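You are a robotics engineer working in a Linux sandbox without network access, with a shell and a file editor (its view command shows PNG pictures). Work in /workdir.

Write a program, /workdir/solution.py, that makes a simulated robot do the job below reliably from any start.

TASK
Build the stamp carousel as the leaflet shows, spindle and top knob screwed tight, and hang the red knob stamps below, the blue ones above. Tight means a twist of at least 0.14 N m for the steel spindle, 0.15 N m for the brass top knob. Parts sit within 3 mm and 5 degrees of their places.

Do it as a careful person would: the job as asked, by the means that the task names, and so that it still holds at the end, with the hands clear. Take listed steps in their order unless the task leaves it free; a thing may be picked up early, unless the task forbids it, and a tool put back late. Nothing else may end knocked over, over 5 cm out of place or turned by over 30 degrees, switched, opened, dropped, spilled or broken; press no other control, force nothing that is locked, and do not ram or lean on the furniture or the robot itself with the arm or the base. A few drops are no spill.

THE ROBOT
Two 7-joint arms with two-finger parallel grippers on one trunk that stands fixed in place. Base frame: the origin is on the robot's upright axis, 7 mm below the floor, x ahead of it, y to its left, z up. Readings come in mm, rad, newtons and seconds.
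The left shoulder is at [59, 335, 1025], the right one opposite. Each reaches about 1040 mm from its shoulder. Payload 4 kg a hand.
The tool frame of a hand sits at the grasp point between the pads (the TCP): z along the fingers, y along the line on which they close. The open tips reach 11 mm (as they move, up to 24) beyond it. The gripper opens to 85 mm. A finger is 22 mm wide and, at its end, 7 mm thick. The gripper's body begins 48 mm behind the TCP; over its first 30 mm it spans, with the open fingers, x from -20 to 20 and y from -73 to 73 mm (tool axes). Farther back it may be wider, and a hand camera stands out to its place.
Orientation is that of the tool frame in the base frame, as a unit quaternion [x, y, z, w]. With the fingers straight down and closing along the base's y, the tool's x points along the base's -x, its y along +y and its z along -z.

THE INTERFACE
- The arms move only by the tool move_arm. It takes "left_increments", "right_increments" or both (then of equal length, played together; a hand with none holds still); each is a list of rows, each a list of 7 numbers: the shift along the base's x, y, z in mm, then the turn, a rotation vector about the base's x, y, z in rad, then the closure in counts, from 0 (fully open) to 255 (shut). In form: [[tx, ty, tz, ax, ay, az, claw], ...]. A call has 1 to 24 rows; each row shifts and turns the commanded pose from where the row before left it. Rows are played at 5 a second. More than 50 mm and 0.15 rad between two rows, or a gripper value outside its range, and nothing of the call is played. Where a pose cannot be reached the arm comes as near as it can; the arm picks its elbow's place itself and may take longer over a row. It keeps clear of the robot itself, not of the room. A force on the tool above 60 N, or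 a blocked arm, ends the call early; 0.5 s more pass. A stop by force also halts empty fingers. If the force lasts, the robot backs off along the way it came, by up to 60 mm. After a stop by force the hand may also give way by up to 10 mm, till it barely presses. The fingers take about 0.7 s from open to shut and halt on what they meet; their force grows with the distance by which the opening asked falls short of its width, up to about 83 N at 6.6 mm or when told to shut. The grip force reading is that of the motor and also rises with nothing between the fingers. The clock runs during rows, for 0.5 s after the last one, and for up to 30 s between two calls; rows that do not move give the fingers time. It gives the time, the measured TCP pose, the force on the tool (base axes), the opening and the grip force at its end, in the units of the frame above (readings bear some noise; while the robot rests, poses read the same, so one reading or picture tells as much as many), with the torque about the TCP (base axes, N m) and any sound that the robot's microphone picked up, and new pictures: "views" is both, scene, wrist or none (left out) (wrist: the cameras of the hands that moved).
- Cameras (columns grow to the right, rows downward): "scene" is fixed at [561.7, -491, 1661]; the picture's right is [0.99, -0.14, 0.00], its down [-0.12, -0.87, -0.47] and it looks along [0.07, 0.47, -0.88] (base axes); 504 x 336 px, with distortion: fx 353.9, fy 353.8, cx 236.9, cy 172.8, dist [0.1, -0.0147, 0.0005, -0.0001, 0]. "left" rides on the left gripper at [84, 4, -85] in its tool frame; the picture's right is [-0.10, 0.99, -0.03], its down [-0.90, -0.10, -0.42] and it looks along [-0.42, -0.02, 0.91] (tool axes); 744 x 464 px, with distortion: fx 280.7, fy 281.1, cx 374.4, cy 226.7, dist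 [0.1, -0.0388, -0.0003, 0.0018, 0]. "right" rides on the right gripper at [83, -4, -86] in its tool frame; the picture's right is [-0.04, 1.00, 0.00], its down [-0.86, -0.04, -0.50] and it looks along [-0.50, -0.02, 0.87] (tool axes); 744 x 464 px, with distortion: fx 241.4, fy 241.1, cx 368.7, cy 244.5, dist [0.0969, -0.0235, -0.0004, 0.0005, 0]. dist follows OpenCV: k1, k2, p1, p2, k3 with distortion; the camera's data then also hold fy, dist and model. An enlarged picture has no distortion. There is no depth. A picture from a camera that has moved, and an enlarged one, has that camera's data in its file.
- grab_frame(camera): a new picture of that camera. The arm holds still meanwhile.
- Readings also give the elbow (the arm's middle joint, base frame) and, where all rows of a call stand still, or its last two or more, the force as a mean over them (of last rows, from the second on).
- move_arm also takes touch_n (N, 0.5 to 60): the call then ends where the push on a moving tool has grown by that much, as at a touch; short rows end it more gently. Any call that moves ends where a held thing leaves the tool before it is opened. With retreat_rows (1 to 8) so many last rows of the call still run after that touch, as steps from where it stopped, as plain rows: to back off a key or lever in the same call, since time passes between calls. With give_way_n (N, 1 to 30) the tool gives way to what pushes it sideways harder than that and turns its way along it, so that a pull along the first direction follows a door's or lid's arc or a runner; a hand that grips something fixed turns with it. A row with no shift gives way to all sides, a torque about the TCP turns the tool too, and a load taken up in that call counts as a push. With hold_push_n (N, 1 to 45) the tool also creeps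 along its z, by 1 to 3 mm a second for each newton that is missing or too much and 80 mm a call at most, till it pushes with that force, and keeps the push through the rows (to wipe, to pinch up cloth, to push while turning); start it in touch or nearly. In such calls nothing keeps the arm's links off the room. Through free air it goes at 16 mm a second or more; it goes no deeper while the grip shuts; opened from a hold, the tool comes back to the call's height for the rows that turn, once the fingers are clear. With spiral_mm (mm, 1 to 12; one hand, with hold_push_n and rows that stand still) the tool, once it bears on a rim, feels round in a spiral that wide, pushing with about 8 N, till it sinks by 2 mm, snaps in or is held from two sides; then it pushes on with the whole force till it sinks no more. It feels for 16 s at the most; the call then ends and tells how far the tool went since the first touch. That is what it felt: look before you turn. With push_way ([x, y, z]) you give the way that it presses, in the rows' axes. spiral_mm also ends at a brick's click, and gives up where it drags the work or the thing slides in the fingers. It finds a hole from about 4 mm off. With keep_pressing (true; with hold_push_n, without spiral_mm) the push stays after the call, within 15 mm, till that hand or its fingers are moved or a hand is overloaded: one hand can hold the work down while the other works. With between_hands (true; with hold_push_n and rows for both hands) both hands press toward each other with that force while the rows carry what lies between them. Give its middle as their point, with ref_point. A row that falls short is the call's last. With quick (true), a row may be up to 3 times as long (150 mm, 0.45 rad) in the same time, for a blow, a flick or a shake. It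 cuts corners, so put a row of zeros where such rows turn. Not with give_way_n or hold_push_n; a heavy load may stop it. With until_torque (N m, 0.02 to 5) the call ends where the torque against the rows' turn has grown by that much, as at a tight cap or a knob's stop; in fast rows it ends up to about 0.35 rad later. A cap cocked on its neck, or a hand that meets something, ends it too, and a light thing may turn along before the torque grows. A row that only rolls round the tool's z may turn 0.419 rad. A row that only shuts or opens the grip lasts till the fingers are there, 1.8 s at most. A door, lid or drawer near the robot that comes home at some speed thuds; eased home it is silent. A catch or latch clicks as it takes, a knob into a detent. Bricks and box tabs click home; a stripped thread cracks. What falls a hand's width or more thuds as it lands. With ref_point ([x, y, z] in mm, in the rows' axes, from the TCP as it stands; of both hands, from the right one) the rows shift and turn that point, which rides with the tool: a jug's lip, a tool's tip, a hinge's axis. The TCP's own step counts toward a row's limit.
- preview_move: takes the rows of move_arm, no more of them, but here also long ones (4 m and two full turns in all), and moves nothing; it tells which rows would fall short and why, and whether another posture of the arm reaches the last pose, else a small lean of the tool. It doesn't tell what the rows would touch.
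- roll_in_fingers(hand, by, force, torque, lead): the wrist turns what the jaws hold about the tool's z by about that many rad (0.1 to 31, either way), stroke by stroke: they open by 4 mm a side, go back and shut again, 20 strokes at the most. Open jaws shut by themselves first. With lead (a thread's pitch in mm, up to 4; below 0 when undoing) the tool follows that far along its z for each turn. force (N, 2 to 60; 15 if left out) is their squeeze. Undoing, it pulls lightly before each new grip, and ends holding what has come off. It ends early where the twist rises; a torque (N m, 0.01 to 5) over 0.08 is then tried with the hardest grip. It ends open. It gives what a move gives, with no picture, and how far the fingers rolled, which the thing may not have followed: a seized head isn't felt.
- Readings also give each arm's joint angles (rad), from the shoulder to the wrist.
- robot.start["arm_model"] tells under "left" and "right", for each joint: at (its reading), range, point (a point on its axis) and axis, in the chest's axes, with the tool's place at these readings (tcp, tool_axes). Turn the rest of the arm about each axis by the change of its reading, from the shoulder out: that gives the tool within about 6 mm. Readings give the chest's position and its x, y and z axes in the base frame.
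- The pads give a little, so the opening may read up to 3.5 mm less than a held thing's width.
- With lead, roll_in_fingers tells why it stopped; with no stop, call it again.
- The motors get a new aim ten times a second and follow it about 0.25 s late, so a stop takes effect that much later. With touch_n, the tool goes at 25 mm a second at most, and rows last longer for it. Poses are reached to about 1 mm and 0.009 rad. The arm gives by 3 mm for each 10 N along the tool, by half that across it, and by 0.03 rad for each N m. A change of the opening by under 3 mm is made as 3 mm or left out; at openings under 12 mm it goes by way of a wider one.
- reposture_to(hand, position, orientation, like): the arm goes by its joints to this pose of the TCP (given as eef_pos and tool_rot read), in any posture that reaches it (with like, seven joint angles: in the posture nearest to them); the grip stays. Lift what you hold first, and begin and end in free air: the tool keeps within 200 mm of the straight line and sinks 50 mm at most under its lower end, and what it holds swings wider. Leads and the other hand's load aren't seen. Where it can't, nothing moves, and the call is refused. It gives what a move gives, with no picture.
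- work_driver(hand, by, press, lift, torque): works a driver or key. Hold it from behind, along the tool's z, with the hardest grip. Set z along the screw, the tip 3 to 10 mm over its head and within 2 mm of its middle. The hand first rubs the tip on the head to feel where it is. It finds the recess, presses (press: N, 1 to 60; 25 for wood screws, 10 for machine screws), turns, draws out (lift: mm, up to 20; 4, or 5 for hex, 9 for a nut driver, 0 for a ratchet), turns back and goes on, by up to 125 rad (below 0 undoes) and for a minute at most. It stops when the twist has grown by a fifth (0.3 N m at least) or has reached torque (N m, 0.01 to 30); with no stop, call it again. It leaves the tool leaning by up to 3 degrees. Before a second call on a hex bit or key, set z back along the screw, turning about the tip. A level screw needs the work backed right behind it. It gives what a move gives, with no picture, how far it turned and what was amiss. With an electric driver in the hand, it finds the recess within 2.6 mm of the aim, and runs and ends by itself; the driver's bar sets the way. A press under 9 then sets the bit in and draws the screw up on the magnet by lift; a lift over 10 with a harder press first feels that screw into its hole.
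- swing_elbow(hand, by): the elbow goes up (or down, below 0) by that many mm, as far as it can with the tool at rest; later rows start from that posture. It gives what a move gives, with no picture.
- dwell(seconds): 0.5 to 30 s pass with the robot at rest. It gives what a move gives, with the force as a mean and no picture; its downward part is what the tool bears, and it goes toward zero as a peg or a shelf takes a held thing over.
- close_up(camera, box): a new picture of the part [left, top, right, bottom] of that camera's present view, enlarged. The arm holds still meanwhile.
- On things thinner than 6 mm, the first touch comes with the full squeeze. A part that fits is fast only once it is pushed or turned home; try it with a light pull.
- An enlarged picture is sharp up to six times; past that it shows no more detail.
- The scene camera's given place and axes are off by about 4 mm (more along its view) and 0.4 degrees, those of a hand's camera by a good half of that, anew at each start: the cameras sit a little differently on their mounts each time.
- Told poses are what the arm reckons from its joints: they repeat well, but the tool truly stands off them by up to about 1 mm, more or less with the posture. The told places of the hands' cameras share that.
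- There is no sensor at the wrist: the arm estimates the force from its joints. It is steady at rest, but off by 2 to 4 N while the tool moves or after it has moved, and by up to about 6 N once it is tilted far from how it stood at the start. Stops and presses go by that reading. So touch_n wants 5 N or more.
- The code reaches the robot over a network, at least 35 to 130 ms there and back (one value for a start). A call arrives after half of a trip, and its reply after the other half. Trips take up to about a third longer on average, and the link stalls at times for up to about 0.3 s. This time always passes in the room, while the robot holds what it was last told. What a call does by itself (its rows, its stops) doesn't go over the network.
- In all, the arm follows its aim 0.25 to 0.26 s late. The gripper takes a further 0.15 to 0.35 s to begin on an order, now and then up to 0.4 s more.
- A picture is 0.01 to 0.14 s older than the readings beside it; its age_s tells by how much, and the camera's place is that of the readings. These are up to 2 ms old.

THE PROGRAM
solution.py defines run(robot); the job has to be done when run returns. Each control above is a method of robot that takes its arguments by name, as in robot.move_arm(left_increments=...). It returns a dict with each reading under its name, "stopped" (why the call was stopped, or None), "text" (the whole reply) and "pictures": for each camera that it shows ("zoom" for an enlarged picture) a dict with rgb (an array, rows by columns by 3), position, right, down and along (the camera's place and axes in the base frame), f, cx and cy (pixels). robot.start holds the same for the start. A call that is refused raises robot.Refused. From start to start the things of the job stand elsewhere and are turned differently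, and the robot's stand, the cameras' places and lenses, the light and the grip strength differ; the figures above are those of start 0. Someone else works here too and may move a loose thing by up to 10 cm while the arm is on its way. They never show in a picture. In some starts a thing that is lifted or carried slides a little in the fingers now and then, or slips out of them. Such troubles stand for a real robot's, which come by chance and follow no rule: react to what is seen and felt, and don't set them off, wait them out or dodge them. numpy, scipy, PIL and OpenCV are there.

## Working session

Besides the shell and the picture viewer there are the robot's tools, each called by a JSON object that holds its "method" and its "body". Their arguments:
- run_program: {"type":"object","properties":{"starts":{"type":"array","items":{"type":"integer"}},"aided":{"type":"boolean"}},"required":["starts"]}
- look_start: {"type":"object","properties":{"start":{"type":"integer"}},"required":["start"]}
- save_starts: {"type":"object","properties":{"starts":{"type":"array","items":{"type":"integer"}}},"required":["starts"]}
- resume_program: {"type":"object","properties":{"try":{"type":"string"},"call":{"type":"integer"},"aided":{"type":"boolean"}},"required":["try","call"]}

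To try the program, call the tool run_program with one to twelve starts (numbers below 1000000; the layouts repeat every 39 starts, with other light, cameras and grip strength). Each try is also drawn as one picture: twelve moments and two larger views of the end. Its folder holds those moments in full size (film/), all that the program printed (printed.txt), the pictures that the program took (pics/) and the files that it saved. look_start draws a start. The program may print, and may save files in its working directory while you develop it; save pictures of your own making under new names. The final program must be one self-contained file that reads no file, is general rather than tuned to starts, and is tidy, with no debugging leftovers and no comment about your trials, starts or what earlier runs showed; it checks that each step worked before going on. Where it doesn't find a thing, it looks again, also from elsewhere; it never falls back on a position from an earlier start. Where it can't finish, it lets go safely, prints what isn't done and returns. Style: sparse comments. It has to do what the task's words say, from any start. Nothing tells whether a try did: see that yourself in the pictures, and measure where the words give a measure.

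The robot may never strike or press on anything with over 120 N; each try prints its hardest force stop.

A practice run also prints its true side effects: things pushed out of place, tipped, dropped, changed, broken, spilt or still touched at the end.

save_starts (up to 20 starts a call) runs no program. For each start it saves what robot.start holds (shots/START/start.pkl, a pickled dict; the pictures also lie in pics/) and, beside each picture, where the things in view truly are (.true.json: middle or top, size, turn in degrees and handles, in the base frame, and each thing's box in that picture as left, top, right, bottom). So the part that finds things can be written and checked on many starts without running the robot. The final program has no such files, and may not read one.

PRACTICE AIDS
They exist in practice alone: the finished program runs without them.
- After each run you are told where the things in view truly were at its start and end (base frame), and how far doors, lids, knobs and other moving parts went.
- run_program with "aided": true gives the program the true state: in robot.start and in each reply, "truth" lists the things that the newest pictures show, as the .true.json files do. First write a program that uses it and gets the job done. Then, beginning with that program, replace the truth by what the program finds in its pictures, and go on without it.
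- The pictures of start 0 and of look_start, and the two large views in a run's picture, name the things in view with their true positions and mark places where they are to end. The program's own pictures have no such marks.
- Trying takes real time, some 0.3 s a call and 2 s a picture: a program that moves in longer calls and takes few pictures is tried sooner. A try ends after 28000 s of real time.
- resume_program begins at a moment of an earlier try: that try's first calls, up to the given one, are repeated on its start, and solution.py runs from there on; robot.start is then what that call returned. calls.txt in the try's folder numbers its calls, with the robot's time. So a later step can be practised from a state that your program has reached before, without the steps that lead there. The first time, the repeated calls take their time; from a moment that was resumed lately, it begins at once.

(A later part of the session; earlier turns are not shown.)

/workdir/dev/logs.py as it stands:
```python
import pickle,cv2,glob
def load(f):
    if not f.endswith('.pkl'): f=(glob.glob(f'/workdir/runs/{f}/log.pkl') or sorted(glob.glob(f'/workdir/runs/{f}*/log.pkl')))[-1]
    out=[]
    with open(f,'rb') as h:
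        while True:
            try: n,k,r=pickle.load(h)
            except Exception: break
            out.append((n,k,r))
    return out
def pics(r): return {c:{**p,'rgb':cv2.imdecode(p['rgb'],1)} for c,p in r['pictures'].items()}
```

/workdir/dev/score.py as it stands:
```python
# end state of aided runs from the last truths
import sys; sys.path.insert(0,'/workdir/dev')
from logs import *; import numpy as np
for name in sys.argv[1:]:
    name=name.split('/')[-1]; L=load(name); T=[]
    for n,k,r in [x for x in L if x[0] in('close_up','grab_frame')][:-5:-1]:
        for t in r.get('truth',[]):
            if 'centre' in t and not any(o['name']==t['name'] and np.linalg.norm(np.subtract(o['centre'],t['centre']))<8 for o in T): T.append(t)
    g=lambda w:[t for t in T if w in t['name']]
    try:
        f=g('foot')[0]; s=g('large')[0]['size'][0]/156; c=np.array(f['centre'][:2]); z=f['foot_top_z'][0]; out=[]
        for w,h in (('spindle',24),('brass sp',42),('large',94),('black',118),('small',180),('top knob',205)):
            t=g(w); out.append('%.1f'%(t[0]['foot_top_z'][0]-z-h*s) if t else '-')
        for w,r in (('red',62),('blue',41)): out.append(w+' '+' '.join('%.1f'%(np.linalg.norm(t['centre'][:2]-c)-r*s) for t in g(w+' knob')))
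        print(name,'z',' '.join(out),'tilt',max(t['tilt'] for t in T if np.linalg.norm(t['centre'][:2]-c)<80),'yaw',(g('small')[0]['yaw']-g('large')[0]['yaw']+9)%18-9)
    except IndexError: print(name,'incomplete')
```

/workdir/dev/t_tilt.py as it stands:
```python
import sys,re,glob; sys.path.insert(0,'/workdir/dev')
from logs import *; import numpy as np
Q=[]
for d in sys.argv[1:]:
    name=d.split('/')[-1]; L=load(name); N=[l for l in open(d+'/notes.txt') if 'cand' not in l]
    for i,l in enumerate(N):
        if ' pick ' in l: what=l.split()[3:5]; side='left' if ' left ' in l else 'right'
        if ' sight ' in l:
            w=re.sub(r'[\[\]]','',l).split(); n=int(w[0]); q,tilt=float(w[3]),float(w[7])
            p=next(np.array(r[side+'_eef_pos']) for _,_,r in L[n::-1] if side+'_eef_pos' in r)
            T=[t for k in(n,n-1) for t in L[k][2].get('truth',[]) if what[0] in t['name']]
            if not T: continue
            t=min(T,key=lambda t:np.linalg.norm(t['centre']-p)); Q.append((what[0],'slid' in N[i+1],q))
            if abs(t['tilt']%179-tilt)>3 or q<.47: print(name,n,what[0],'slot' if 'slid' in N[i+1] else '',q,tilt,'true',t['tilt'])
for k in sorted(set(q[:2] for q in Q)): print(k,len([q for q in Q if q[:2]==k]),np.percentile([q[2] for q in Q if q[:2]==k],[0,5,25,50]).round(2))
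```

{"method": "run_program", "body": {"starts": [22,23,25,26,27,28,29,31,33,37,38], "aided": true}}

```text
start 22: the program ran to its end; ended at 1118 s after 484 calls; force stops 0; side effects: none; picture: runs/020_start22/film.png
truly, at the start (base frame, mm): iron carousel foot middle [384.0, 42.0, 760.0], turned -160.0 degrees; brass spacer tube middle [425.0, 203.0, 768.0], turned 54.0 degrees; large slotted wheel middle [448.0, 409.0, 754.0], turned -87.0 degrees; red knob stamp middle [490.0, 211.0, 774.0], turned -3.0 degrees; red knob stamp middle [299.0, -58.0, 769.0], turned -97.0 degrees; red knob stamp middle [456.0, -153.0, 774.0], turned -138.0 degrees; red knob stamp middle [588.0, 46.0, 774.0], turned -31.0 degrees; red knob stamp middle [600.0, -175.0, 774.0], turned -142.0 degrees; black spacer tube middle [511.0, 255.0, 773.0], turned -56.0 degrees; small slotted wheel middle [608.0, 368.0, 754.0], turned -25.0 degrees; blue knob stamp middle [555.0, -249.0, 774.0], turned -91.0 degrees; blue knob stamp middle [528.0, -200.0, 774.0], turned -135.0 degrees; blue knob stamp middle [307.0, -253.0, 774.0], turned -172.0 degrees; blue knob stamp middle [411.0, -263.0, 774.0], turned -100.0 degrees; steel spindle middle [595.0, 169.0, 836.0], turned 149.0 degrees; brass top knob middle [377.0, 214.0, 755.0], turned 175.0 degrees
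truly, at the end (base frame, mm): iron carousel foot middle [385.0, 43.0, 760.0], turned -165.0 degrees; brass spacer tube middle [385.0, 42.0, 809.0], turned 59.0 degrees; large slotted wheel middle [385.0, 43.0, 846.0], turned -159.0 degrees; red knob stamp middle [417.0, 93.0, 824.0], turned 55.0 degrees; red knob stamp middle [442.0, 26.0, 824.0], turned -96.0 degrees; red knob stamp middle [388.0, -18.0, 824.0], turned -121.0 degrees; red knob stamp middle [347.0, 90.0, 824.0], turned -68.0 degrees; red knob stamp middle [329.0, 21.0, 824.0], turned -108.0 degrees; black spacer tube middle [385.0, 43.0, 888.0], turned -36.0 degrees; small slotted wheel middle [385.0, 43.0, 930.0], turned -69.0 degrees; blue knob stamp middle [399.0, 6.0, 908.0], turned -11.0 degrees; blue knob stamp middle [348.0, 28.0, 908.0], turned -145.0 degrees; blue knob stamp middle [421.0, 57.0, 908.0], turned 133.0 degrees; blue knob stamp middle [371.0, 80.0, 908.0], turned 160.0 degrees; steel spindle middle [385.0, 43.0, 859.0], turned -72.0 degrees; brass top knob middle [385.0, 43.0, 956.0], turned -37.0 degrees
636s Setback: the small wheel is not on the carousel.
1118s The carousel is built and all stamps hang on it.

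start 23: the program ran to its end; ended at 1073 s after 435 calls; force stops 0; side effects: none; picture: runs/020_start23/film.png
truly, at the start (base frame, mm): iron carousel foot middle [452.0, -57.0, 774.0], turned -72.0 degrees; brass spacer tube middle [472.0, -273.0, 782.0], turned 83.0 degrees; large slotted wheel middle [557.0, 297.0, 768.0], turned -116.0 degrees; red knob stamp middle [387.0, -202.0, 788.0], turned -22.0 degrees; red knob stamp middle [531.0, -125.0, 788.0], turned -160.0 degrees; red knob stamp middle [547.0, -201.0, 788.0], turned 95.0 degrees; red knob stamp middle [540.0, -289.0, 788.0], turned 171.0 degrees; red knob stamp middle [560.0, -22.0, 788.0], turned 162.0 degrees; black spacer tube middle [415.0, 248.0, 787.0], turned 60.0 degrees; small slotted wheel middle [305.0, 208.0, 768.0], turned -114.0 degrees; blue knob stamp middle [511.0, -356.0, 788.0], turned 54.0 degrees; blue knob stamp middle [310.0, -49.0, 788.0], turned 117.0 degrees; blue knob stamp middle [303.0, -140.0, 788.0], turned -99.0 degrees; blue knob stamp middle [448.0, -220.0, 788.0], turned -23.0 degrees; steel spindle middle [551.0, 72.0, 851.0], turned -96.0 degrees; brass top knob middle [321.0, 104.0, 769.0], turned 149.0 degrees
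truly, at the end (base frame, mm): iron carousel foot middle [452.0, -57.0, 774.0], turned -79.0 degrees; large slotted wheel middle [452.0, -57.0, 862.0], turned -19.0 degrees; red knob stamp middle [394.0, -75.0, 839.0], turned -20.0 degrees; red knob stamp middle [418.0, -7.0, 839.0], turned -50.0 degrees; red knob stamp middle [512.0, -77.0, 839.0], turned -164.0 degrees; red knob stamp middle [451.0, -118.0, 839.0], turned -160.0 degrees; red knob stamp middle [489.0, -8.0, 839.0], turned 49.0 degrees; black spacer tube middle [453.0, -57.0, 905.0], turned -8.0 degrees; small slotted wheel middle [453.0, -57.0, 948.0], turned -38.0 degrees; blue knob stamp middle [477.0, -25.0, 925.0], turned 89.0 degrees; blue knob stamp middle [428.0, -89.0, 925.0], turned 125.0 degrees; blue knob stamp middle [420.0, -33.0, 925.0], turned 150.0 degrees; blue knob stamp middle [485.0, -81.0, 925.0], turned 74.0 degrees; steel spindle middle [452.0, -57.0, 875.0], turned -136.0 degrees; brass top knob middle [452.0, -57.0, 974.0], turned 139.0 degrees
1072s The carousel is built and all stamps hang on it.

start 25: the program ran to its end; ended at 1074 s after 447 calls; force stops 0; side effects: none; picture: runs/020_start25/film.png
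truly, at the start (base frame, mm): iron carousel foot middle [488.0, 141.0, 765.0], turned -71.0 degrees; brass spacer tube middle [497.0, 39.0, 773.0], turned -54.0 degrees; large slotted wheel middle [532.0, 455.0, 759.0], turned -149.0 degrees; red knob stamp middle [355.0, -85.0, 774.0], turned 33.0 degrees; red knob stamp middle [646.0, -116.0, 778.0], turned 50.0 degrees; red knob stamp middle [410.0, -199.0, 778.0], turned 174.0 degrees; red knob stamp middle [385.0, 134.0, 778.0], turned 42.0 degrees; red knob stamp middle [621.0, 92.0, 778.0], turned 31.0 degrees; black spacer tube middle [668.0, 61.0, 778.0], turned 140.0 degrees; small slotted wheel middle [378.0, 423.0, 759.0], turned 71.0 degrees; blue knob stamp middle [555.0, -195.0, 778.0], turned 81.0 degrees; blue knob stamp middle [559.0, -14.0, 778.0], turned 9.0 degrees; blue knob stamp middle [456.0, -82.0, 778.0], turned 105.0 degrees; blue knob stamp middle [501.0, -184.0, 778.0], turned 141.0 degrees; steel spindle middle [606.0, 268.0, 840.0], turned 58.0 degrees; brass top knob middle [652.0, 220.0, 760.0], turned -1.0 degrees
truly, at the end (base frame, mm): iron carousel foot middle [488.0, 141.0, 765.0], turned -77.0 degrees; brass spacer tube middle [488.0, 142.0, 814.0], turned -164.0 degrees; large slotted wheel middle [488.0, 142.0, 851.0], turned -72.0 degrees; red knob stamp middle [549.0, 143.0, 829.0], turned 92.0 degrees; red knob stamp middle [440.0, 106.0, 829.0], turned 14.0 degrees; red knob stamp middle [507.0, 85.0, 829.0], turned 101.0 degrees; red knob stamp middle [506.0, 199.0, 829.0], turned 144.0 degrees; red knob stamp middle [440.0, 177.0, 829.0], turned -5.0 degrees; black spacer tube middle [488.0, 141.0, 892.0], turned 104.0 degrees; small slotted wheel middle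 [488.0, 141.0, 934.0], turned 35.0 degrees; blue knob stamp middle [510.0, 109.0, 912.0], turned 177.0 degrees; blue knob stamp middle [465.0, 173.0, 912.0], turned -1.0 degrees; blue knob stamp middle [521.0, 164.0, 912.0], turned -160.0 degrees; blue knob stamp middle [456.0, 119.0, 912.0], turned 131.0 degrees; steel spindle middle [488.0, 141.0, 864.0], turned -159.0 degrees; brass top knob middle [488.0, 141.0, 959.0], turned 169.0 degrees
1073s The carousel is built and all stamps hang on it.

start 26: the program ran to its end; ended at 1033 s after 428 calls; force stops 0; side effects: none; picture: runs/020_start26/film.png
truly, at the start (base frame, mm): iron carousel foot middle [526.0, -42.0, 762.0], turned -104.0 degrees; brass spacer tube middle [625.0, -230.0, 770.0], turned -3.0 degrees; large slotted wheel middle [648.0, 259.0, 756.0], turned -65.0 degrees; red knob stamp middle [533.0, -279.0, 775.0], turned 62.0 degrees; red knob stamp middle [384.0, -75.0, 775.0], turned 69.0 degrees; red knob stamp middle [464.0, -330.0, 775.0], turned 54.0 degrees; red knob stamp middle [541.0, -345.0, 775.0], turned 67.0 degrees; red knob stamp middle [370.0, 12.0, 775.0], turned -16.0 degrees; black spacer tube middle [618.0, -100.0, 775.0], turned 166.0 degrees; small slotted wheel middle [417.0, 226.0, 756.0], turned -10.0 degrees; blue knob stamp middle [666.0, -18.0, 775.0], turned 176.0 degrees; blue knob stamp middle [596.0, 79.0, 775.0], turned 10.0 degrees; blue knob stamp middle [421.0, -359.0, 775.0], turned 43.0 degrees; blue knob stamp middle [402.0, -207.0, 775.0], turned 129.0 degrees; steel spindle middle [651.0, 94.0, 838.0], turned 40.0 degrees; brass top knob middle [460.0, 75.0, 757.0], turned 144.0 degrees
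truly, at the end (base frame, mm): iron carousel foot middle [526.0, -42.0, 762.0], turned -105.0 degrees; brass spacer tube middle [526.0, -42.0, 811.0], turned -76.0 degrees; large slotted wheel middle [526.0, -42.0, 848.0], turned -76.0 degrees; red knob stamp middle [541.0, -101.0, 826.0], turned 107.0 degrees; red knob stamp middle [586.0, -46.0, 826.0], turned 156.0 degrees; red knob stamp middle [475.0, -74.0, 826.0], turned 86.0 degrees; red knob stamp middle [480.0, -3.0, 826.0], turned 43.0 degrees; red knob stamp middle [549.0, 14.0, 826.0], turned -24.0 degrees; black spacer tube middle [526.0, -42.0, 891.0], turned -132.0 degrees; small slotted wheel middle [526.0, -42.0, 933.0], turned -5.0 degrees; blue knob stamp middle [566.0, -45.0, 911.0], turned 142.0 degrees; blue knob stamp middle [529.0, -3.0, 911.0], turned -11.0 degrees; blue knob stamp middle [486.0, -39.0, 911.0], turned 24.0 degrees; blue knob stamp middle [523.0, -82.0, 911.0], turned 168.0 degrees; steel spindle middle [526.0, -42.0, 862.0], turned -94.0 degrees; brass top knob middle [526.0, -42.0, 959.0], turned -20.0 degrees
1032s The carousel is built and all stamps hang on it.

start 27: the program ran to its end; ended at 1090 s after 460 calls; force stops 0; side effects: none; picture: runs/020_start27/film.png
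truly, at the start (base frame, mm): iron carousel foot middle [382.0, 24.0, 767.0], turned 10.0 degrees; brass spacer tube middle [512.0, 220.0, 774.0], turned 66.0 degrees; large slotted wheel middle [532.0, 326.0, 761.0], turned 102.0 degrees; red knob stamp middle [622.0, -216.0, 780.0], turned 6.0 degrees; red knob stamp middle [519.0, -41.0, 780.0], turned 124.0 degrees; red knob stamp middle [623.0, -66.0, 780.0], turned -152.0 degrees; red knob stamp middle [431.0, -134.0, 780.0], turned 121.0 degrees; red knob stamp middle [461.0, -268.0, 780.0], turned 140.0 degrees; black spacer tube middle [507.0, -4.0, 779.0], turned 138.0 degrees; small slotted wheel middle [384.0, 247.0, 761.0], turned 14.0 degrees; blue knob stamp middle [317.0, -152.0, 772.0], turned -103.0 degrees; blue knob stamp middle [402.0, -234.0, 780.0], turned -71.0 degrees; blue knob stamp middle [606.0, 115.0, 780.0], turned 3.0 degrees; blue knob stamp middle [618.0, -145.0, 780.0], turned -50.0 degrees; steel spindle middle [572.0, 200.0, 843.0], turned 55.0 degrees; brass top knob middle [485.0, 69.0, 762.0], turned -73.0 degrees
truly, at the end (base frame, mm): iron carousel foot middle [383.0, 24.0, 767.0], turned 3.0 degrees; brass spacer tube middle [382.0, 24.0, 816.0], turned 12.0 degrees; large slotted wheel middle [383.0, 24.0, 853.0], turned 68.0 degrees; red knob stamp middle [331.0, -8.0, 831.0], turned 37.0 degrees; red knob stamp middle [407.0, 80.0, 831.0], turned 102.0 degrees; red knob stamp middle [444.0, 19.0, 831.0], turned -157.0 degrees; red knob stamp middle [398.0, -35.0, 831.0], turned 134.0 degrees; red knob stamp middle [336.0, 63.0, 831.0], turned -140.0 degrees; black spacer tube middle [383.0, 24.0, 896.0], turned 113.0 degrees; small slotted wheel middle [383.0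, 24.0, 938.0], turned -22.0 degrees; blue knob stamp middle [420.0, 9.0, 916.0], turned -5.0 degrees; blue knob stamp middle [369.0, -13.0, 916.0], turned -47.0 degrees; blue knob stamp middle [398.0, 61.0, 916.0], turned -79.0 degrees; blue knob stamp middle [346.0, 39.0, 916.0], turned -102.0 degrees; steel spindle middle [383.0, 24.0, 867.0], turned 69.0 degrees; brass top knob middle [383.0, 24.0, 964.0], turned -120.0 degrees
606s Setback: the small wheel is not where it was.
1090s The carousel is built and all stamps hang on it.

start 28: the program ran to its end; ended at 1087 s after 430 calls; force stops 0; side effects: none; picture: runs/020_start28/film.png
truly, at the start (base frame, mm): iron carousel foot middle [492.0, 71.0, 769.0], turned -41.0 degrees; brass spacer tube middle [542.0, -11.0, 776.0], turned -133.0 degrees; large slotted wheel middle [585.0, 403.0, 764.0], turned 136.0 degrees; red knob stamp middle [352.0, 134.0, 774.0], turned 109.0 degrees; red knob stamp middle [377.0, -243.0, 778.0], turned 136.0 degrees; red knob stamp middle [523.0, -78.0, 782.0], turned -46.0 degrees; red knob stamp middle [659.0, -5.0, 782.0], turned 67.0 degrees; red knob stamp middle [422.0, -48.0, 782.0], turned 169.0 degrees; black spacer tube middle [372.0, 443.0, 774.0], turned -40.0 degrees; small slotted wheel middle [382.0, 333.0, 764.0], turned 80.0 degrees; blue knob stamp middle [553.0, -187.0, 782.0], turned 134.0 degrees; blue knob stamp middle [611.0, -102.0, 782.0], turned 149.0 degrees; blue knob stamp middle [473.0, -194.0, 782.0], turned -65.0 degrees; blue knob stamp middle [666.0, -176.0, 782.0], turned 60.0 degrees; steel spindle middle [631.0, 198.0, 841.0], turned 123.0 degrees; brass top knob middle [601.0, 72.0, 764.0], turned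 -90.0 degrees
truly, at the end (base frame, mm): iron carousel foot middle [493.0, 72.0, 769.0], turned -52.0 degrees; brass spacer tube middle [493.0, 72.0, 815.0], turned -166.0 degrees; large slotted wheel middle [493.0, 72.0, 851.0], turned -172.0 degrees; red knob stamp middle [544.0, 45.0, 830.0], turned 96.0 degrees; red knob stamp middle [437.0, 64.0, 830.0], turned 114.0 degrees; red knob stamp middle [483.0, 16.0, 830.0], turned -56.0 degrees; red knob stamp middle [535.0, 112.0, 830.0], turned 7.0 degrees; red knob stamp middle [468.0, 123.0, 830.0], turned 134.0 degrees; black spacer tube middle [493.0, 72.0, 890.0], turned -27.0 degrees; small slotted wheel middle [493.0, 72.0, 930.0], turned 44.0 degrees; blue knob stamp middle [467.0, 98.0, 909.0], turned 71.0 degrees; blue knob stamp middle [520.0, 98.0, 909.0], turned 104.0 degrees; blue knob stamp middle [520.0, 45.0, 909.0], turned 25.0 degrees; blue knob stamp middle [466.0, 46.0, 909.0], turned 76.0 degrees; steel spindle middle [493.0, 72.0, 863.0], turned -110.0 degrees; brass top knob middle [493.0, 72.0, 954.0], turned 4.0 degrees
605s Setback: the black tube did not go on.
1086s The carousel is built and all stamps hang on it.

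start 29: the program ran to its end; ended at 1069 s after 434 calls; force stops 0; side effects: none; picture: runs/020_start29/film.png
truly, at the start (base frame, mm): iron carousel foot middle [633.0, 3.0, 771.0], turned 92.0 degrees; brass spacer tube middle [406.0, 74.0, 779.0], turned 49.0 degrees; large slotted wheel middle [566.0, 312.0, 765.0], turned 36.0 degrees; red knob stamp middle [399.0, 19.0, 785.0], turned -1.0 degrees; red knob stamp middle [365.0, -153.0, 785.0], turned 53.0 degrees; red knob stamp middle [354.0, -56.0, 781.0], turned -105.0 degrees; red knob stamp middle [373.0, -253.0, 785.0], turned 23.0 degrees; red knob stamp middle [582.0, -307.0, 785.0], turned -32.0 degrees; black spacer tube middle [413.0, -113.0, 784.0], turned 147.0 degrees; small slotted wheel middle [405.0, 322.0, 765.0], turned 9.0 degrees; blue knob stamp middle [464.0, 100.0, 785.0], turned -1.0 degrees; blue knob stamp middle [606.0, -225.0, 785.0], turned 149.0 degrees; blue knob stamp middle [433.0, -158.0, 785.0], turned 70.0 degrees; blue knob stamp middle [449.0, -279.0, 785.0], turned -55.0 degrees; steel spindle middle [659.0, 128.0, 849.0], turned -105.0 degrees; brass top knob middle [467.0, 180.0, 766.0], turned -23.0 degrees
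truly, at the end (base frame, mm): iron carousel foot middle [633.0, 3.0, 771.0], turned 79.0 degrees; brass spacer tube middle [633.0, 3.0, 821.0], turned 155.0 degrees; large slotted wheel middle [633.0, 3.0, 859.0], turned 34.0 degrees; red knob stamp middle [615.0, 62.0, 837.0], turned 14.0 degrees; red knob stamp middle [572.0, 5.0, 837.0], turned 20.0 degrees; red knob stamp middle [684.0, 38.0, 837.0], turned -9.0 degrees; red knob stamp middle [613.0, -55.0, 837.0], turned 4.0 degrees; red knob stamp middle [682.0, -34.0, 837.0], turned -10.0 degrees; black spacer tube middle [633.0, 3.0, 902.0], turned -165.0 degrees; small slotted wheel middle [633.0, 3.0, 945.0], turned 88.0 degrees; blue knob stamp middle [634.0, 44.0, 923.0], turned 133.0 degrees; blue knob stamp middle [674.0, 2.0, 923.0], turned 102.0 degrees; blue knob stamp middle [632.0, -38.0, 923.0], turned 114.0 degrees; blue knob stamp middle [593.0, 4.0, 923.0], turned -86.0 degrees; steel spindle middle [633.0, 3.0, 873.0], turned -90.0 degrees; brass top knob middle [633.0, 3.0, 971.0], turned -6.0 degrees
1068s The carousel is built and all stamps hang on it.

start 31: the program ran to its end; ended at 1130 s after 501 calls; force stops 0; side effects: none; picture: runs/020_start31/film.png
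truly, at the start (base frame, mm): iron carousel foot middle [392.0, 44.0, 771.0], turned -85.0 degrees; brass spacer tube middle [414.0, 234.0, 779.0], turned 158.0 degrees; large slotted wheel middle [497.0, 384.0, 765.0], turned 172.0 degrees; red knob stamp middle [271.0, 268.0, 784.0], turned 29.0 degrees; red knob stamp middle [395.0, -219.0, 784.0], turned -68.0 degrees; red knob stamp middle [425.0, -268.0, 784.0], turned -21.0 degrees; red knob stamp middle [544.0, -183.0, 784.0], turned -90.0 degrees; red knob stamp middle [302.0, -3.0, 784.0], turned 66.0 degrees; black spacer tube middle [516.0, 26.0, 784.0], turned -169.0 degrees; small slotted wheel middle [286.0, 359.0, 765.0], turned 60.0 degrees; blue knob stamp middle [409.0, -112.0, 784.0], turned 75.0 degrees; blue knob stamp middle [385.0, -164.0, 784.0], turned 26.0 degrees; blue knob stamp middle [536.0, 57.0, 784.0], turned 114.0 degrees; steel spindle middle [529.0, 155.0, 848.0], turned -54.0 degrees; brass top knob middle [344.0, 194.0, 766.0], turned 11.0 degrees; green project board middle [412.0, 57.0, 756.0], turned -92.0 degrees
truly, at the end (base frame, mm): iron carousel foot middle [392.0, 44.0, 771.0], turned -92.0 degrees; brass spacer tube middle [392.0, 44.0, 821.0], turned 138.0 degrees; large slotted wheel middle [393.0, 44.0, 858.0], turned 149.0 degrees; red knob stamp middle [453.0, 50.0, 836.0], turned 2.0 degrees; red knob stamp middle [346.0, 5.0, 836.0], turned -42.0 degrees; red knob stamp middle [341.0, 77.0, 836.0], turned 50.0 degrees; red knob stamp middle [416.0, -11.0, 836.0], turned -53.0 degrees; red knob stamp middle [408.0, 104.0, 836.0], turned 23.0 degrees; black spacer tube middle [392.0, 44.0, 901.0], turned 171.0 degrees; small slotted wheel middle [392.0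, 44.0, 943.0], turned 5.0 degrees; blue knob stamp middle [396.0, 4.0, 921.0], turned 109.0 degrees; blue knob stamp middle [353.0, 41.0, 921.0], turned 151.0 degrees; blue knob stamp middle [432.0, 48.0, 921.0], turned 135.0 degrees; blue knob stamp middle [389.0, 84.0, 921.0], turned 75.0 degrees; steel spindle middle [392.0, 44.0, 872.0], turned -102.0 degrees; brass top knob middle [392.0, 44.0, 969.0], turned -38.0 degrees
528s Setback: the red stamp is not where it was.
655s Setback: the small wheel is not on the carousel.
1130s The carousel is built and all stamps hang on it.

start 33: the program ran to its end; ended at 1105 s after 434 calls; force stops 0; side effects: none; picture: runs/020_start33/film.png
truly, at the start (base frame, mm): iron carousel foot middle [528.0, 31.0, 764.0], turned -91.0 degrees; brass spacer tube middle [383.0, -34.0, 772.0], turned -171.0 degrees; large slotted wheel middle [602.0, 347.0, 758.0], turned 11.0 degrees; red knob stamp middle [528.0, -208.0, 777.0], turned 98.0 degrees; red knob stamp middle [370.0, -306.0, 777.0], turned 140.0 degrees; red knob stamp middle [497.0, -270.0, 777.0], turned 116.0 degrees; red knob stamp middle [400.0, 26.0, 777.0], turned -161.0 degrees; red knob stamp middle [358.0, -199.0, 777.0], turned -82.0 degrees; black spacer tube middle [634.0, -97.0, 776.0], turned -173.0 degrees; small slotted wheel middle [437.0, 324.0, 758.0], turned 129.0 degrees; blue knob stamp middle [632.0, -267.0, 777.0], turned 102.0 degrees; blue knob stamp middle [572.0, -119.0, 777.0], turned -177.0 degrees; blue knob stamp middle [663.0, -13.0, 777.0], turned -73.0 degrees; blue knob stamp middle [535.0, -297.0, 777.0], turned 160.0 degrees; steel spindle middle [623.0, 159.0, 839.0], turned 34.0 degrees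; brass top knob middle [619.0, 93.0, 759.0], turned 168.0 degrees
truly, at the end (base frame, mm): iron carousel foot middle [529.0, 32.0, 764.0], turned -99.0 degrees; brass spacer tube middle [529.0, 32.0, 812.0], turned 150.0 degrees; large slotted wheel middle [529.0, 32.0, 849.0], turned -10.0 degrees; red knob stamp middle [476.0, 6.0, 827.0], turned 124.0 degrees; red knob stamp middle [537.0, -27.0, 827.0], turned 163.0 degrees; red knob stamp middle [487.0, 75.0, 827.0], turned 100.0 degrees; red knob stamp middle [557.0, 84.0, 827.0], turned 141.0 degrees; red knob stamp middle [587.0, 21.0, 827.0], turned -123.0 degrees; black spacer tube middle [529.0, 32.0, 891.0], turned -137.0 degrees; small slotted wheel middle [529.0, 32.0, 932.0], turned 116.0 degrees; blue knob stamp middle [546.0, -4.0, 911.0], turned -156.0 degrees; blue knob stamp middle [494.0, 15.0, 911.0], turned 164.0 degrees; blue knob stamp middle [564.0, 49.0, 911.0], turned -136.0 degrees; blue knob stamp middle [512.0, 67.0, 911.0], turned -114.0 degrees; steel spindle middle [529.0, 32.0, 862.0], turned 42.0 degrees; brass top knob middle [529.0, 32.0, 958.0], turned 87.0 degrees
1104s The carousel is built and all stamps hang on it.

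start 37: the program ran to its end; ended at 1098 s after 467 calls; force stops 0; side effects: none; picture: runs/020_start37/film.png
truly, at the start (base frame, mm): iron carousel foot middle [533.0, -3.0, 765.0], turned -104.0 degrees; brass spacer tube middle [438.0, 136.0, 772.0], turned 109.0 degrees; large slotted wheel middle [670.0, 304.0, 759.0], turned -137.0 degrees; red knob stamp middle [663.0, -233.0, 777.0], turned 143.0 degrees; red knob stamp middle [448.0, -348.0, 773.0], turned -3.0 degrees; red knob stamp middle [456.0, -255.0, 777.0], turned -71.0 degrees; red knob stamp middle [571.0, -170.0, 777.0], turned 153.0 degrees; red knob stamp middle [674.0, -114.0, 777.0], turned -70.0 degrees; black spacer tube middle [542.0, -129.0, 777.0], turned -30.0 degrees; small slotted wheel middle [454.0, 275.0, 759.0], turned -153.0 degrees; blue knob stamp middle [419.0, -136.0, 777.0], turned 67.0 degrees; blue knob stamp middle [437.0, -8.0, 777.0], turned -44.0 degrees; blue knob stamp middle [588.0, -243.0, 777.0], turned -168.0 degrees; blue knob stamp middle [404.0, -34.0, 777.0], turned -73.0 degrees; steel spindle middle [644.0, 123.0, 838.0], turned 124.0 degrees; brass top knob middle [546.0, 134.0, 760.0], turned -13.0 degrees
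truly, at the end (base frame, mm): iron carousel foot middle [535.0, -2.0, 765.0], turned -119.0 degrees; brass spacer tube middle [535.0, -2.0, 812.0], turned 128.0 degrees; large slotted wheel middle [535.0, -2.0, 848.0], turned -79.0 degrees; red knob stamp middle [484.0, -31.0, 827.0], turned -173.0 degrees; red knob stamp middle [559.0, 51.0, 827.0], turned 18.0 degrees; red knob stamp middle [547.0, -59.0, 827.0], turned -135.0 degrees; red knob stamp middle [492.0, 37.0, 827.0], turned 126.0 degrees; red knob stamp middle [593.0, -9.0, 827.0], turned -62.0 degrees; black spacer tube middle [535.0, -3.0, 889.0], turned -27.0 degrees; small slotted wheel middle [535.0, -3.0, 929.0], turned -169.0 degrees; blue knob stamp middle [542.0, -41.0, 908.0], turned -71.0 degrees; blue knob stamp middle [528.0, 35.0, 908.0], turned -138.0 degrees; blue knob stamp middle [497.0, -10.0, 908.0], turned 173.0 degrees; blue knob stamp middle [572.0, 4.0, 908.0], turned 58.0 degrees; steel spindle middle [535.0, -2.0, 861.0], turned 150.0 degrees; brass top knob middle [535.0, -2.0, 954.0], turned -75.0 degrees
585s Setback: the small wheel is not where it was.
889s Setback: the blue stamp is not seen well in the hand.
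911s Setback: the blue stamp is not seen well in the hand.
1098s The carousel is built and all stamps hang on it.

start 38: the program ran to its end; ended at 1237 s after 480 calls; force stops 0; side effects: none; picture: runs/020_start38/film.png
truly, at the start (base frame, mm): iron carousel foot middle [613.0, 30.0, 764.0], turned -117.0 degrees; brass spacer tube middle [650.0, -102.0, 772.0], turned 96.0 degrees; large slotted wheel middle [594.0, 416.0, 758.0], turned 70.0 degrees; red knob stamp middle [504.0, -286.0, 772.0], turned -162.0 degrees; red knob stamp middle [445.0, -210.0, 777.0], turned 131.0 degrees; red knob stamp middle [580.0, -69.0, 777.0], turned -96.0 degrees; red knob stamp middle [391.0, 56.0, 777.0], turned -29.0 degrees; red knob stamp middle [516.0, -110.0, 777.0], turned 18.0 degrees; black spacer tube middle [575.0, 154.0, 776.0], turned 90.0 degrees; small slotted wheel middle [391.0, 352.0, 758.0], turned -109.0 degrees; blue knob stamp middle [415.0, -342.0, 751.0], turned -177.0 degrees; blue knob stamp middle [601.0, -168.0, 777.0], turned -177.0 degrees; blue knob stamp middle [385.0, -49.0, 777.0], turned 109.0 degrees; blue knob stamp middle [578.0, -221.0, 777.0], turned 78.0 degrees; steel spindle middle [638.0, 209.0, 840.0], turned -109.0 degrees; brass top knob middle [422.0, 230.0, 759.0], turned 58.0 degrees
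truly, at the end (base frame, mm): iron carousel foot middle [612.0, 31.0, 764.0], turned -125.0 degrees; brass spacer tube middle [612.0, 31.0, 813.0], turned -8.0 degrees; large slotted wheel middle [612.0, 31.0, 851.0], turned 59.0 degrees; red knob stamp middle [618.0, -30.0, 829.0], turned -97.0 degrees; red knob stamp middle [555.0, 8.0, 829.0], turned 138.0 degrees; red knob stamp middle [671.0, 18.0, 829.0], turned 100.0 degrees; red knob stamp middle [643.0, 84.0, 829.0], turned -60.0 degrees; red knob stamp middle [572.0, 78.0, 829.0], turned -46.0 degrees; black spacer tube middle [612.0, 31.0, 893.0], turned 94.0 degrees; small slotted wheel middle [612.0, 31.0, 936.0], turned 113.0 degrees; blue knob stamp middle [649.0, 47.0, 914.0], turned 172.0 degrees; blue knob stamp middle [627.0, -6.0, 914.0], turned -140.0 degrees; blue knob stamp middle [597.0, 68.0, 914.0], turned 117.0 degrees; blue knob stamp middle [575.0, 16.0, 914.0], turned 71.0 degrees; steel spindle middle [612.0, 31.0, 864.0], turned 153.0 degrees; brass top knob middle [612.0, 31.0, 962.0], turned -45.0 degrees
109s Setback: the spindle did not go on.
1236s The carousel is built and all stamps hang on it.
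```

```bash
cd /workdir && python3 dev/score.py runs/020_* | cut -c5-150; python3 dev/t_tilt.py runs/019_* runs/020_* | head -24; for a in "28 580 612" "37 872 935" "38 90 122" "22 622 637" "31 640 656"; do set -- $a; echo "== $1"; grep -v "cand\|  hung\|watch\|fetch" runs/020_start$1/notes.txt | awk -v a=$2 -v b=$3 '$2+0>=a && $2+0<=b' | cut -c1-90; done; grep -h unw runs/020_*/notes.txt
```

```text
start22 z -0.4 0.1 0.4 0.0 -0.4 0.3 red -1.0 -0.9 0.7 0.0 -0.2 blue -0.4 -0.0 -1.3 -0.4 tilt 0 yaw 0.0
start23 z 0.2 0.3 0.6 0.8 1.2 1.3 red -0.9 -1.1 1.6 -0.6 -0.2 blue -0.1 -0.7 -0.7 0.1 tilt 0 yaw -1.0
start25 z -0.2 -0.7 0.0 -0.2 -0.2 0.6 red 1.0 -0.6 -0.9 0.7 -0.0 blue -0.9 -0.3 0.5 -0.9 tilt 0 yaw -1.0
start26 z 0.5 -0.2 0.8 0.3 0.5 0.9 red 0.1 -0.7 -0.6 -0.5 -0.3 blue -0.1 -1.1 -0.1 -0.1 tilt 0 yaw -1.0
start27 z 0.5 -0.2 0.8 0.3 0.5 0.9 red 0.2 0.1 0.4 0.1 0.3 blue -0.3 -0.7 -0.3 -0.3 tilt 0 yaw 0.0
start28 z 0.8 0.2 0.2 1.1 0.8 0.8 red 0.5 -0.7 -0.3 0.8 -0.4 blue -1.1 -0.4 0.3 -0.4 tilt 0 yaw 0.0
start29 z 0.2 0.3 0.6 0.8 1.2 1.3 red 0.1 -0.6 0.3 -0.3 -0.2 blue 0.3 0.3 0.3 -0.7 tilt 0 yaw 0.0
start31 z 0.3 0.5 0.2 0.5 0.3 0.6 red 0.1 -0.9 -0.5 -1.2 0.9 blue -0.3 -1.4 -0.3 -0.4 tilt 0 yaw 0.0
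start33 z 0.8 0.3 0.0 0.8 0.8 0.6 red -1.0 -0.5 0.1 -1.0 -1.0 blue 0.1 -0.8 -0.8 -0.8 tilt 0 yaw 0.0
start37 z -0.6 -0.6 0.4 -0.2 0.4 0.8 red 0.2 -0.2 -0.2 -0.4 -0.0 blue 1.0 -1.0 0.2 -1.2 tilt 0 yaw 0.0
start38 z 0.3 -0.5 0.2 0.5 0.3 0.6 red 0.1 0.3 -0.8 0.2 0.5 blue -0.2 -0.5 -0.5 -0.5 tilt 0 yaw 0.0
019_start18 359 blue slot 0.447 0.324 true 0
020_start29 375 blue slot 0.407 1.1 true 0
020_start37 304 knob  0.64 0.757 true 4
020_start37 346 blue  0.0 0.453 true 0
020_start37 361 blue  0.0 0.422 true 0
('black', False) 49 [0.69 0.76 0.78 0.82]
('blue', False) 184 [0.   0.56 0.67 0.73]
('blue', True) 80 [0.41 0.55 0.63 0.67]
('brass', False) 47 [0.63 0.65 0.69 0.72]
('knob', False) 40 [0.6  0.61 0.66 0.69]
('large', False) 38 [0.62 0.64 0.7  0.73]
('red', False) 247 [0.55 0.61 0.67 0.71]
('red', True) 105 [0.48 0.55 0.6  0.65]
('small', False) 41 [0.66 0.67 0.71 0.74]
('spindle', False) 54 [0.62 0.65 0.7  0.73]
== 28
243 582s pick black tube left 0 [372.8 443.0 795.1] [-0.1 -0.2 -0.0] 0.806
250 592s   sight 0.855 [0.7 0.1 -1.4] 1.1
252 599s      ! move_arm stopped in row 17 (left hand): the force on the tool changed by a
254 601s      ! move_arm stopped in row 3 (left hand): the force on the tool changed by as
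254 601s   lowered 79.4 [0.5 -0.4 -0.8]
256 601s   sight 0.863 [-1.6 0.2 -0.2] 0.898
257 605s >>> Setback: the black tube did not go on.
261 609s   sight 0.861 [-0.2 0.1 -0.1] 0.221
264 612s   sight 0.851 [0.1 -0.0 -0.1] 0.191
== 37
342 874s   sight 0.642 [0.4 -0.1 0.0] 0.576
346 881s   sight 0 [-0.1 -0.4 0.4] 0.453
349 889s >>> Setback: the blue stamp is not seen well in the hand.
353 891s   sight 0.687 [-0.2 0.2 0.1] 0.683
357 896s   sight 0.64 [0.4 0.1 -0.1] 0.569
361 903s   sight 0 [0.1 0.1 0.4] 0.422
364 911s >>> Setback: the blue stamp is not seen well in the hand.
369 918s   sight 0.747 [-0.1 0.1 -0.2] 0.0828
373 924s   sight 0.735 [0.1 0.1 -0.1] 0.0579
377 930s   sight 0.587 [-0.7 0.1 0.6] 0.666
377 930s   slid 3 0.508 [1.3 -1.1 0.4]
== 38
37 91s pick spindle left 0 [638.5 209.7 906.1] [-0.1 -0.1 -0.1] 0.733
44 100s   sight 0.684 [1.3 -0.3 -1.3] 0.363
47 102s   sight 0.696 [-0.2 0.0 -0.1] 0.366
49 106s      ! move_arm stopped in row 10 (left hand): the force on the tool changed by as
50 107s   lowered 8.4 [0.0 1.4 -0.8]
52 107s   sight 0.711 [-0.2 0.5 -0.1] 0.209
53 109s >>> Setback: the spindle did not go on.
57 111s   sight 0.706 [0.8 -0.3 0.0] 0.245
60 112s   sight 0.692 [-0.2 -0.2 0.0] 0.27
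62 117s      ! move_arm stopped in row 14 (left hand): the force on the tool changed by as
63 118s   lowered 7.3 [2.5 1.4 -1.8]
67 121s   confirm spindle [0.1 0.0 7.1] 0.723
== 22
289 624s pick small wheel left 0 [608.7 369.4 761.0] [0.1 -0.7 0.1] 0.768
294 634s      ! move_arm stopped in row 11 (left hand): the held thing left the tool; the 
294 634s      ! heard thud
298 636s   confirm small wheel [0.0 -0.1 2.1] 0.0913
298 636s >>> Setback: the small wheel is not on the carousel.
== 31
309 644s pick small wheel left -0.2 [286.9 359.3 772.5] [0.2 -0.9 -1.3] 0.77
314 652s      ! move_arm stopped in row 4 (left hand): the held thing left the tool; the c
318 655s   confirm small wheel [-0.1 -0.0 -2.0] 0.0902
318 655s >>> Setback: the small wheel is not on the carousel.
3 7s unwind left [2.2 -0.3 2.2 1.6 0.3 1.4 -0.0]
4 14s unwound [-0.4 0.3 -0.3 1.5 0.1 1.4 0.2]
6 14s unwind right [2.3 -0.3 2.4 1.6 0.2 1.4 0.1]
7 22s unwound [-0.4 0.3 -0.3 1.5 0.1 1.4 0.2]
```

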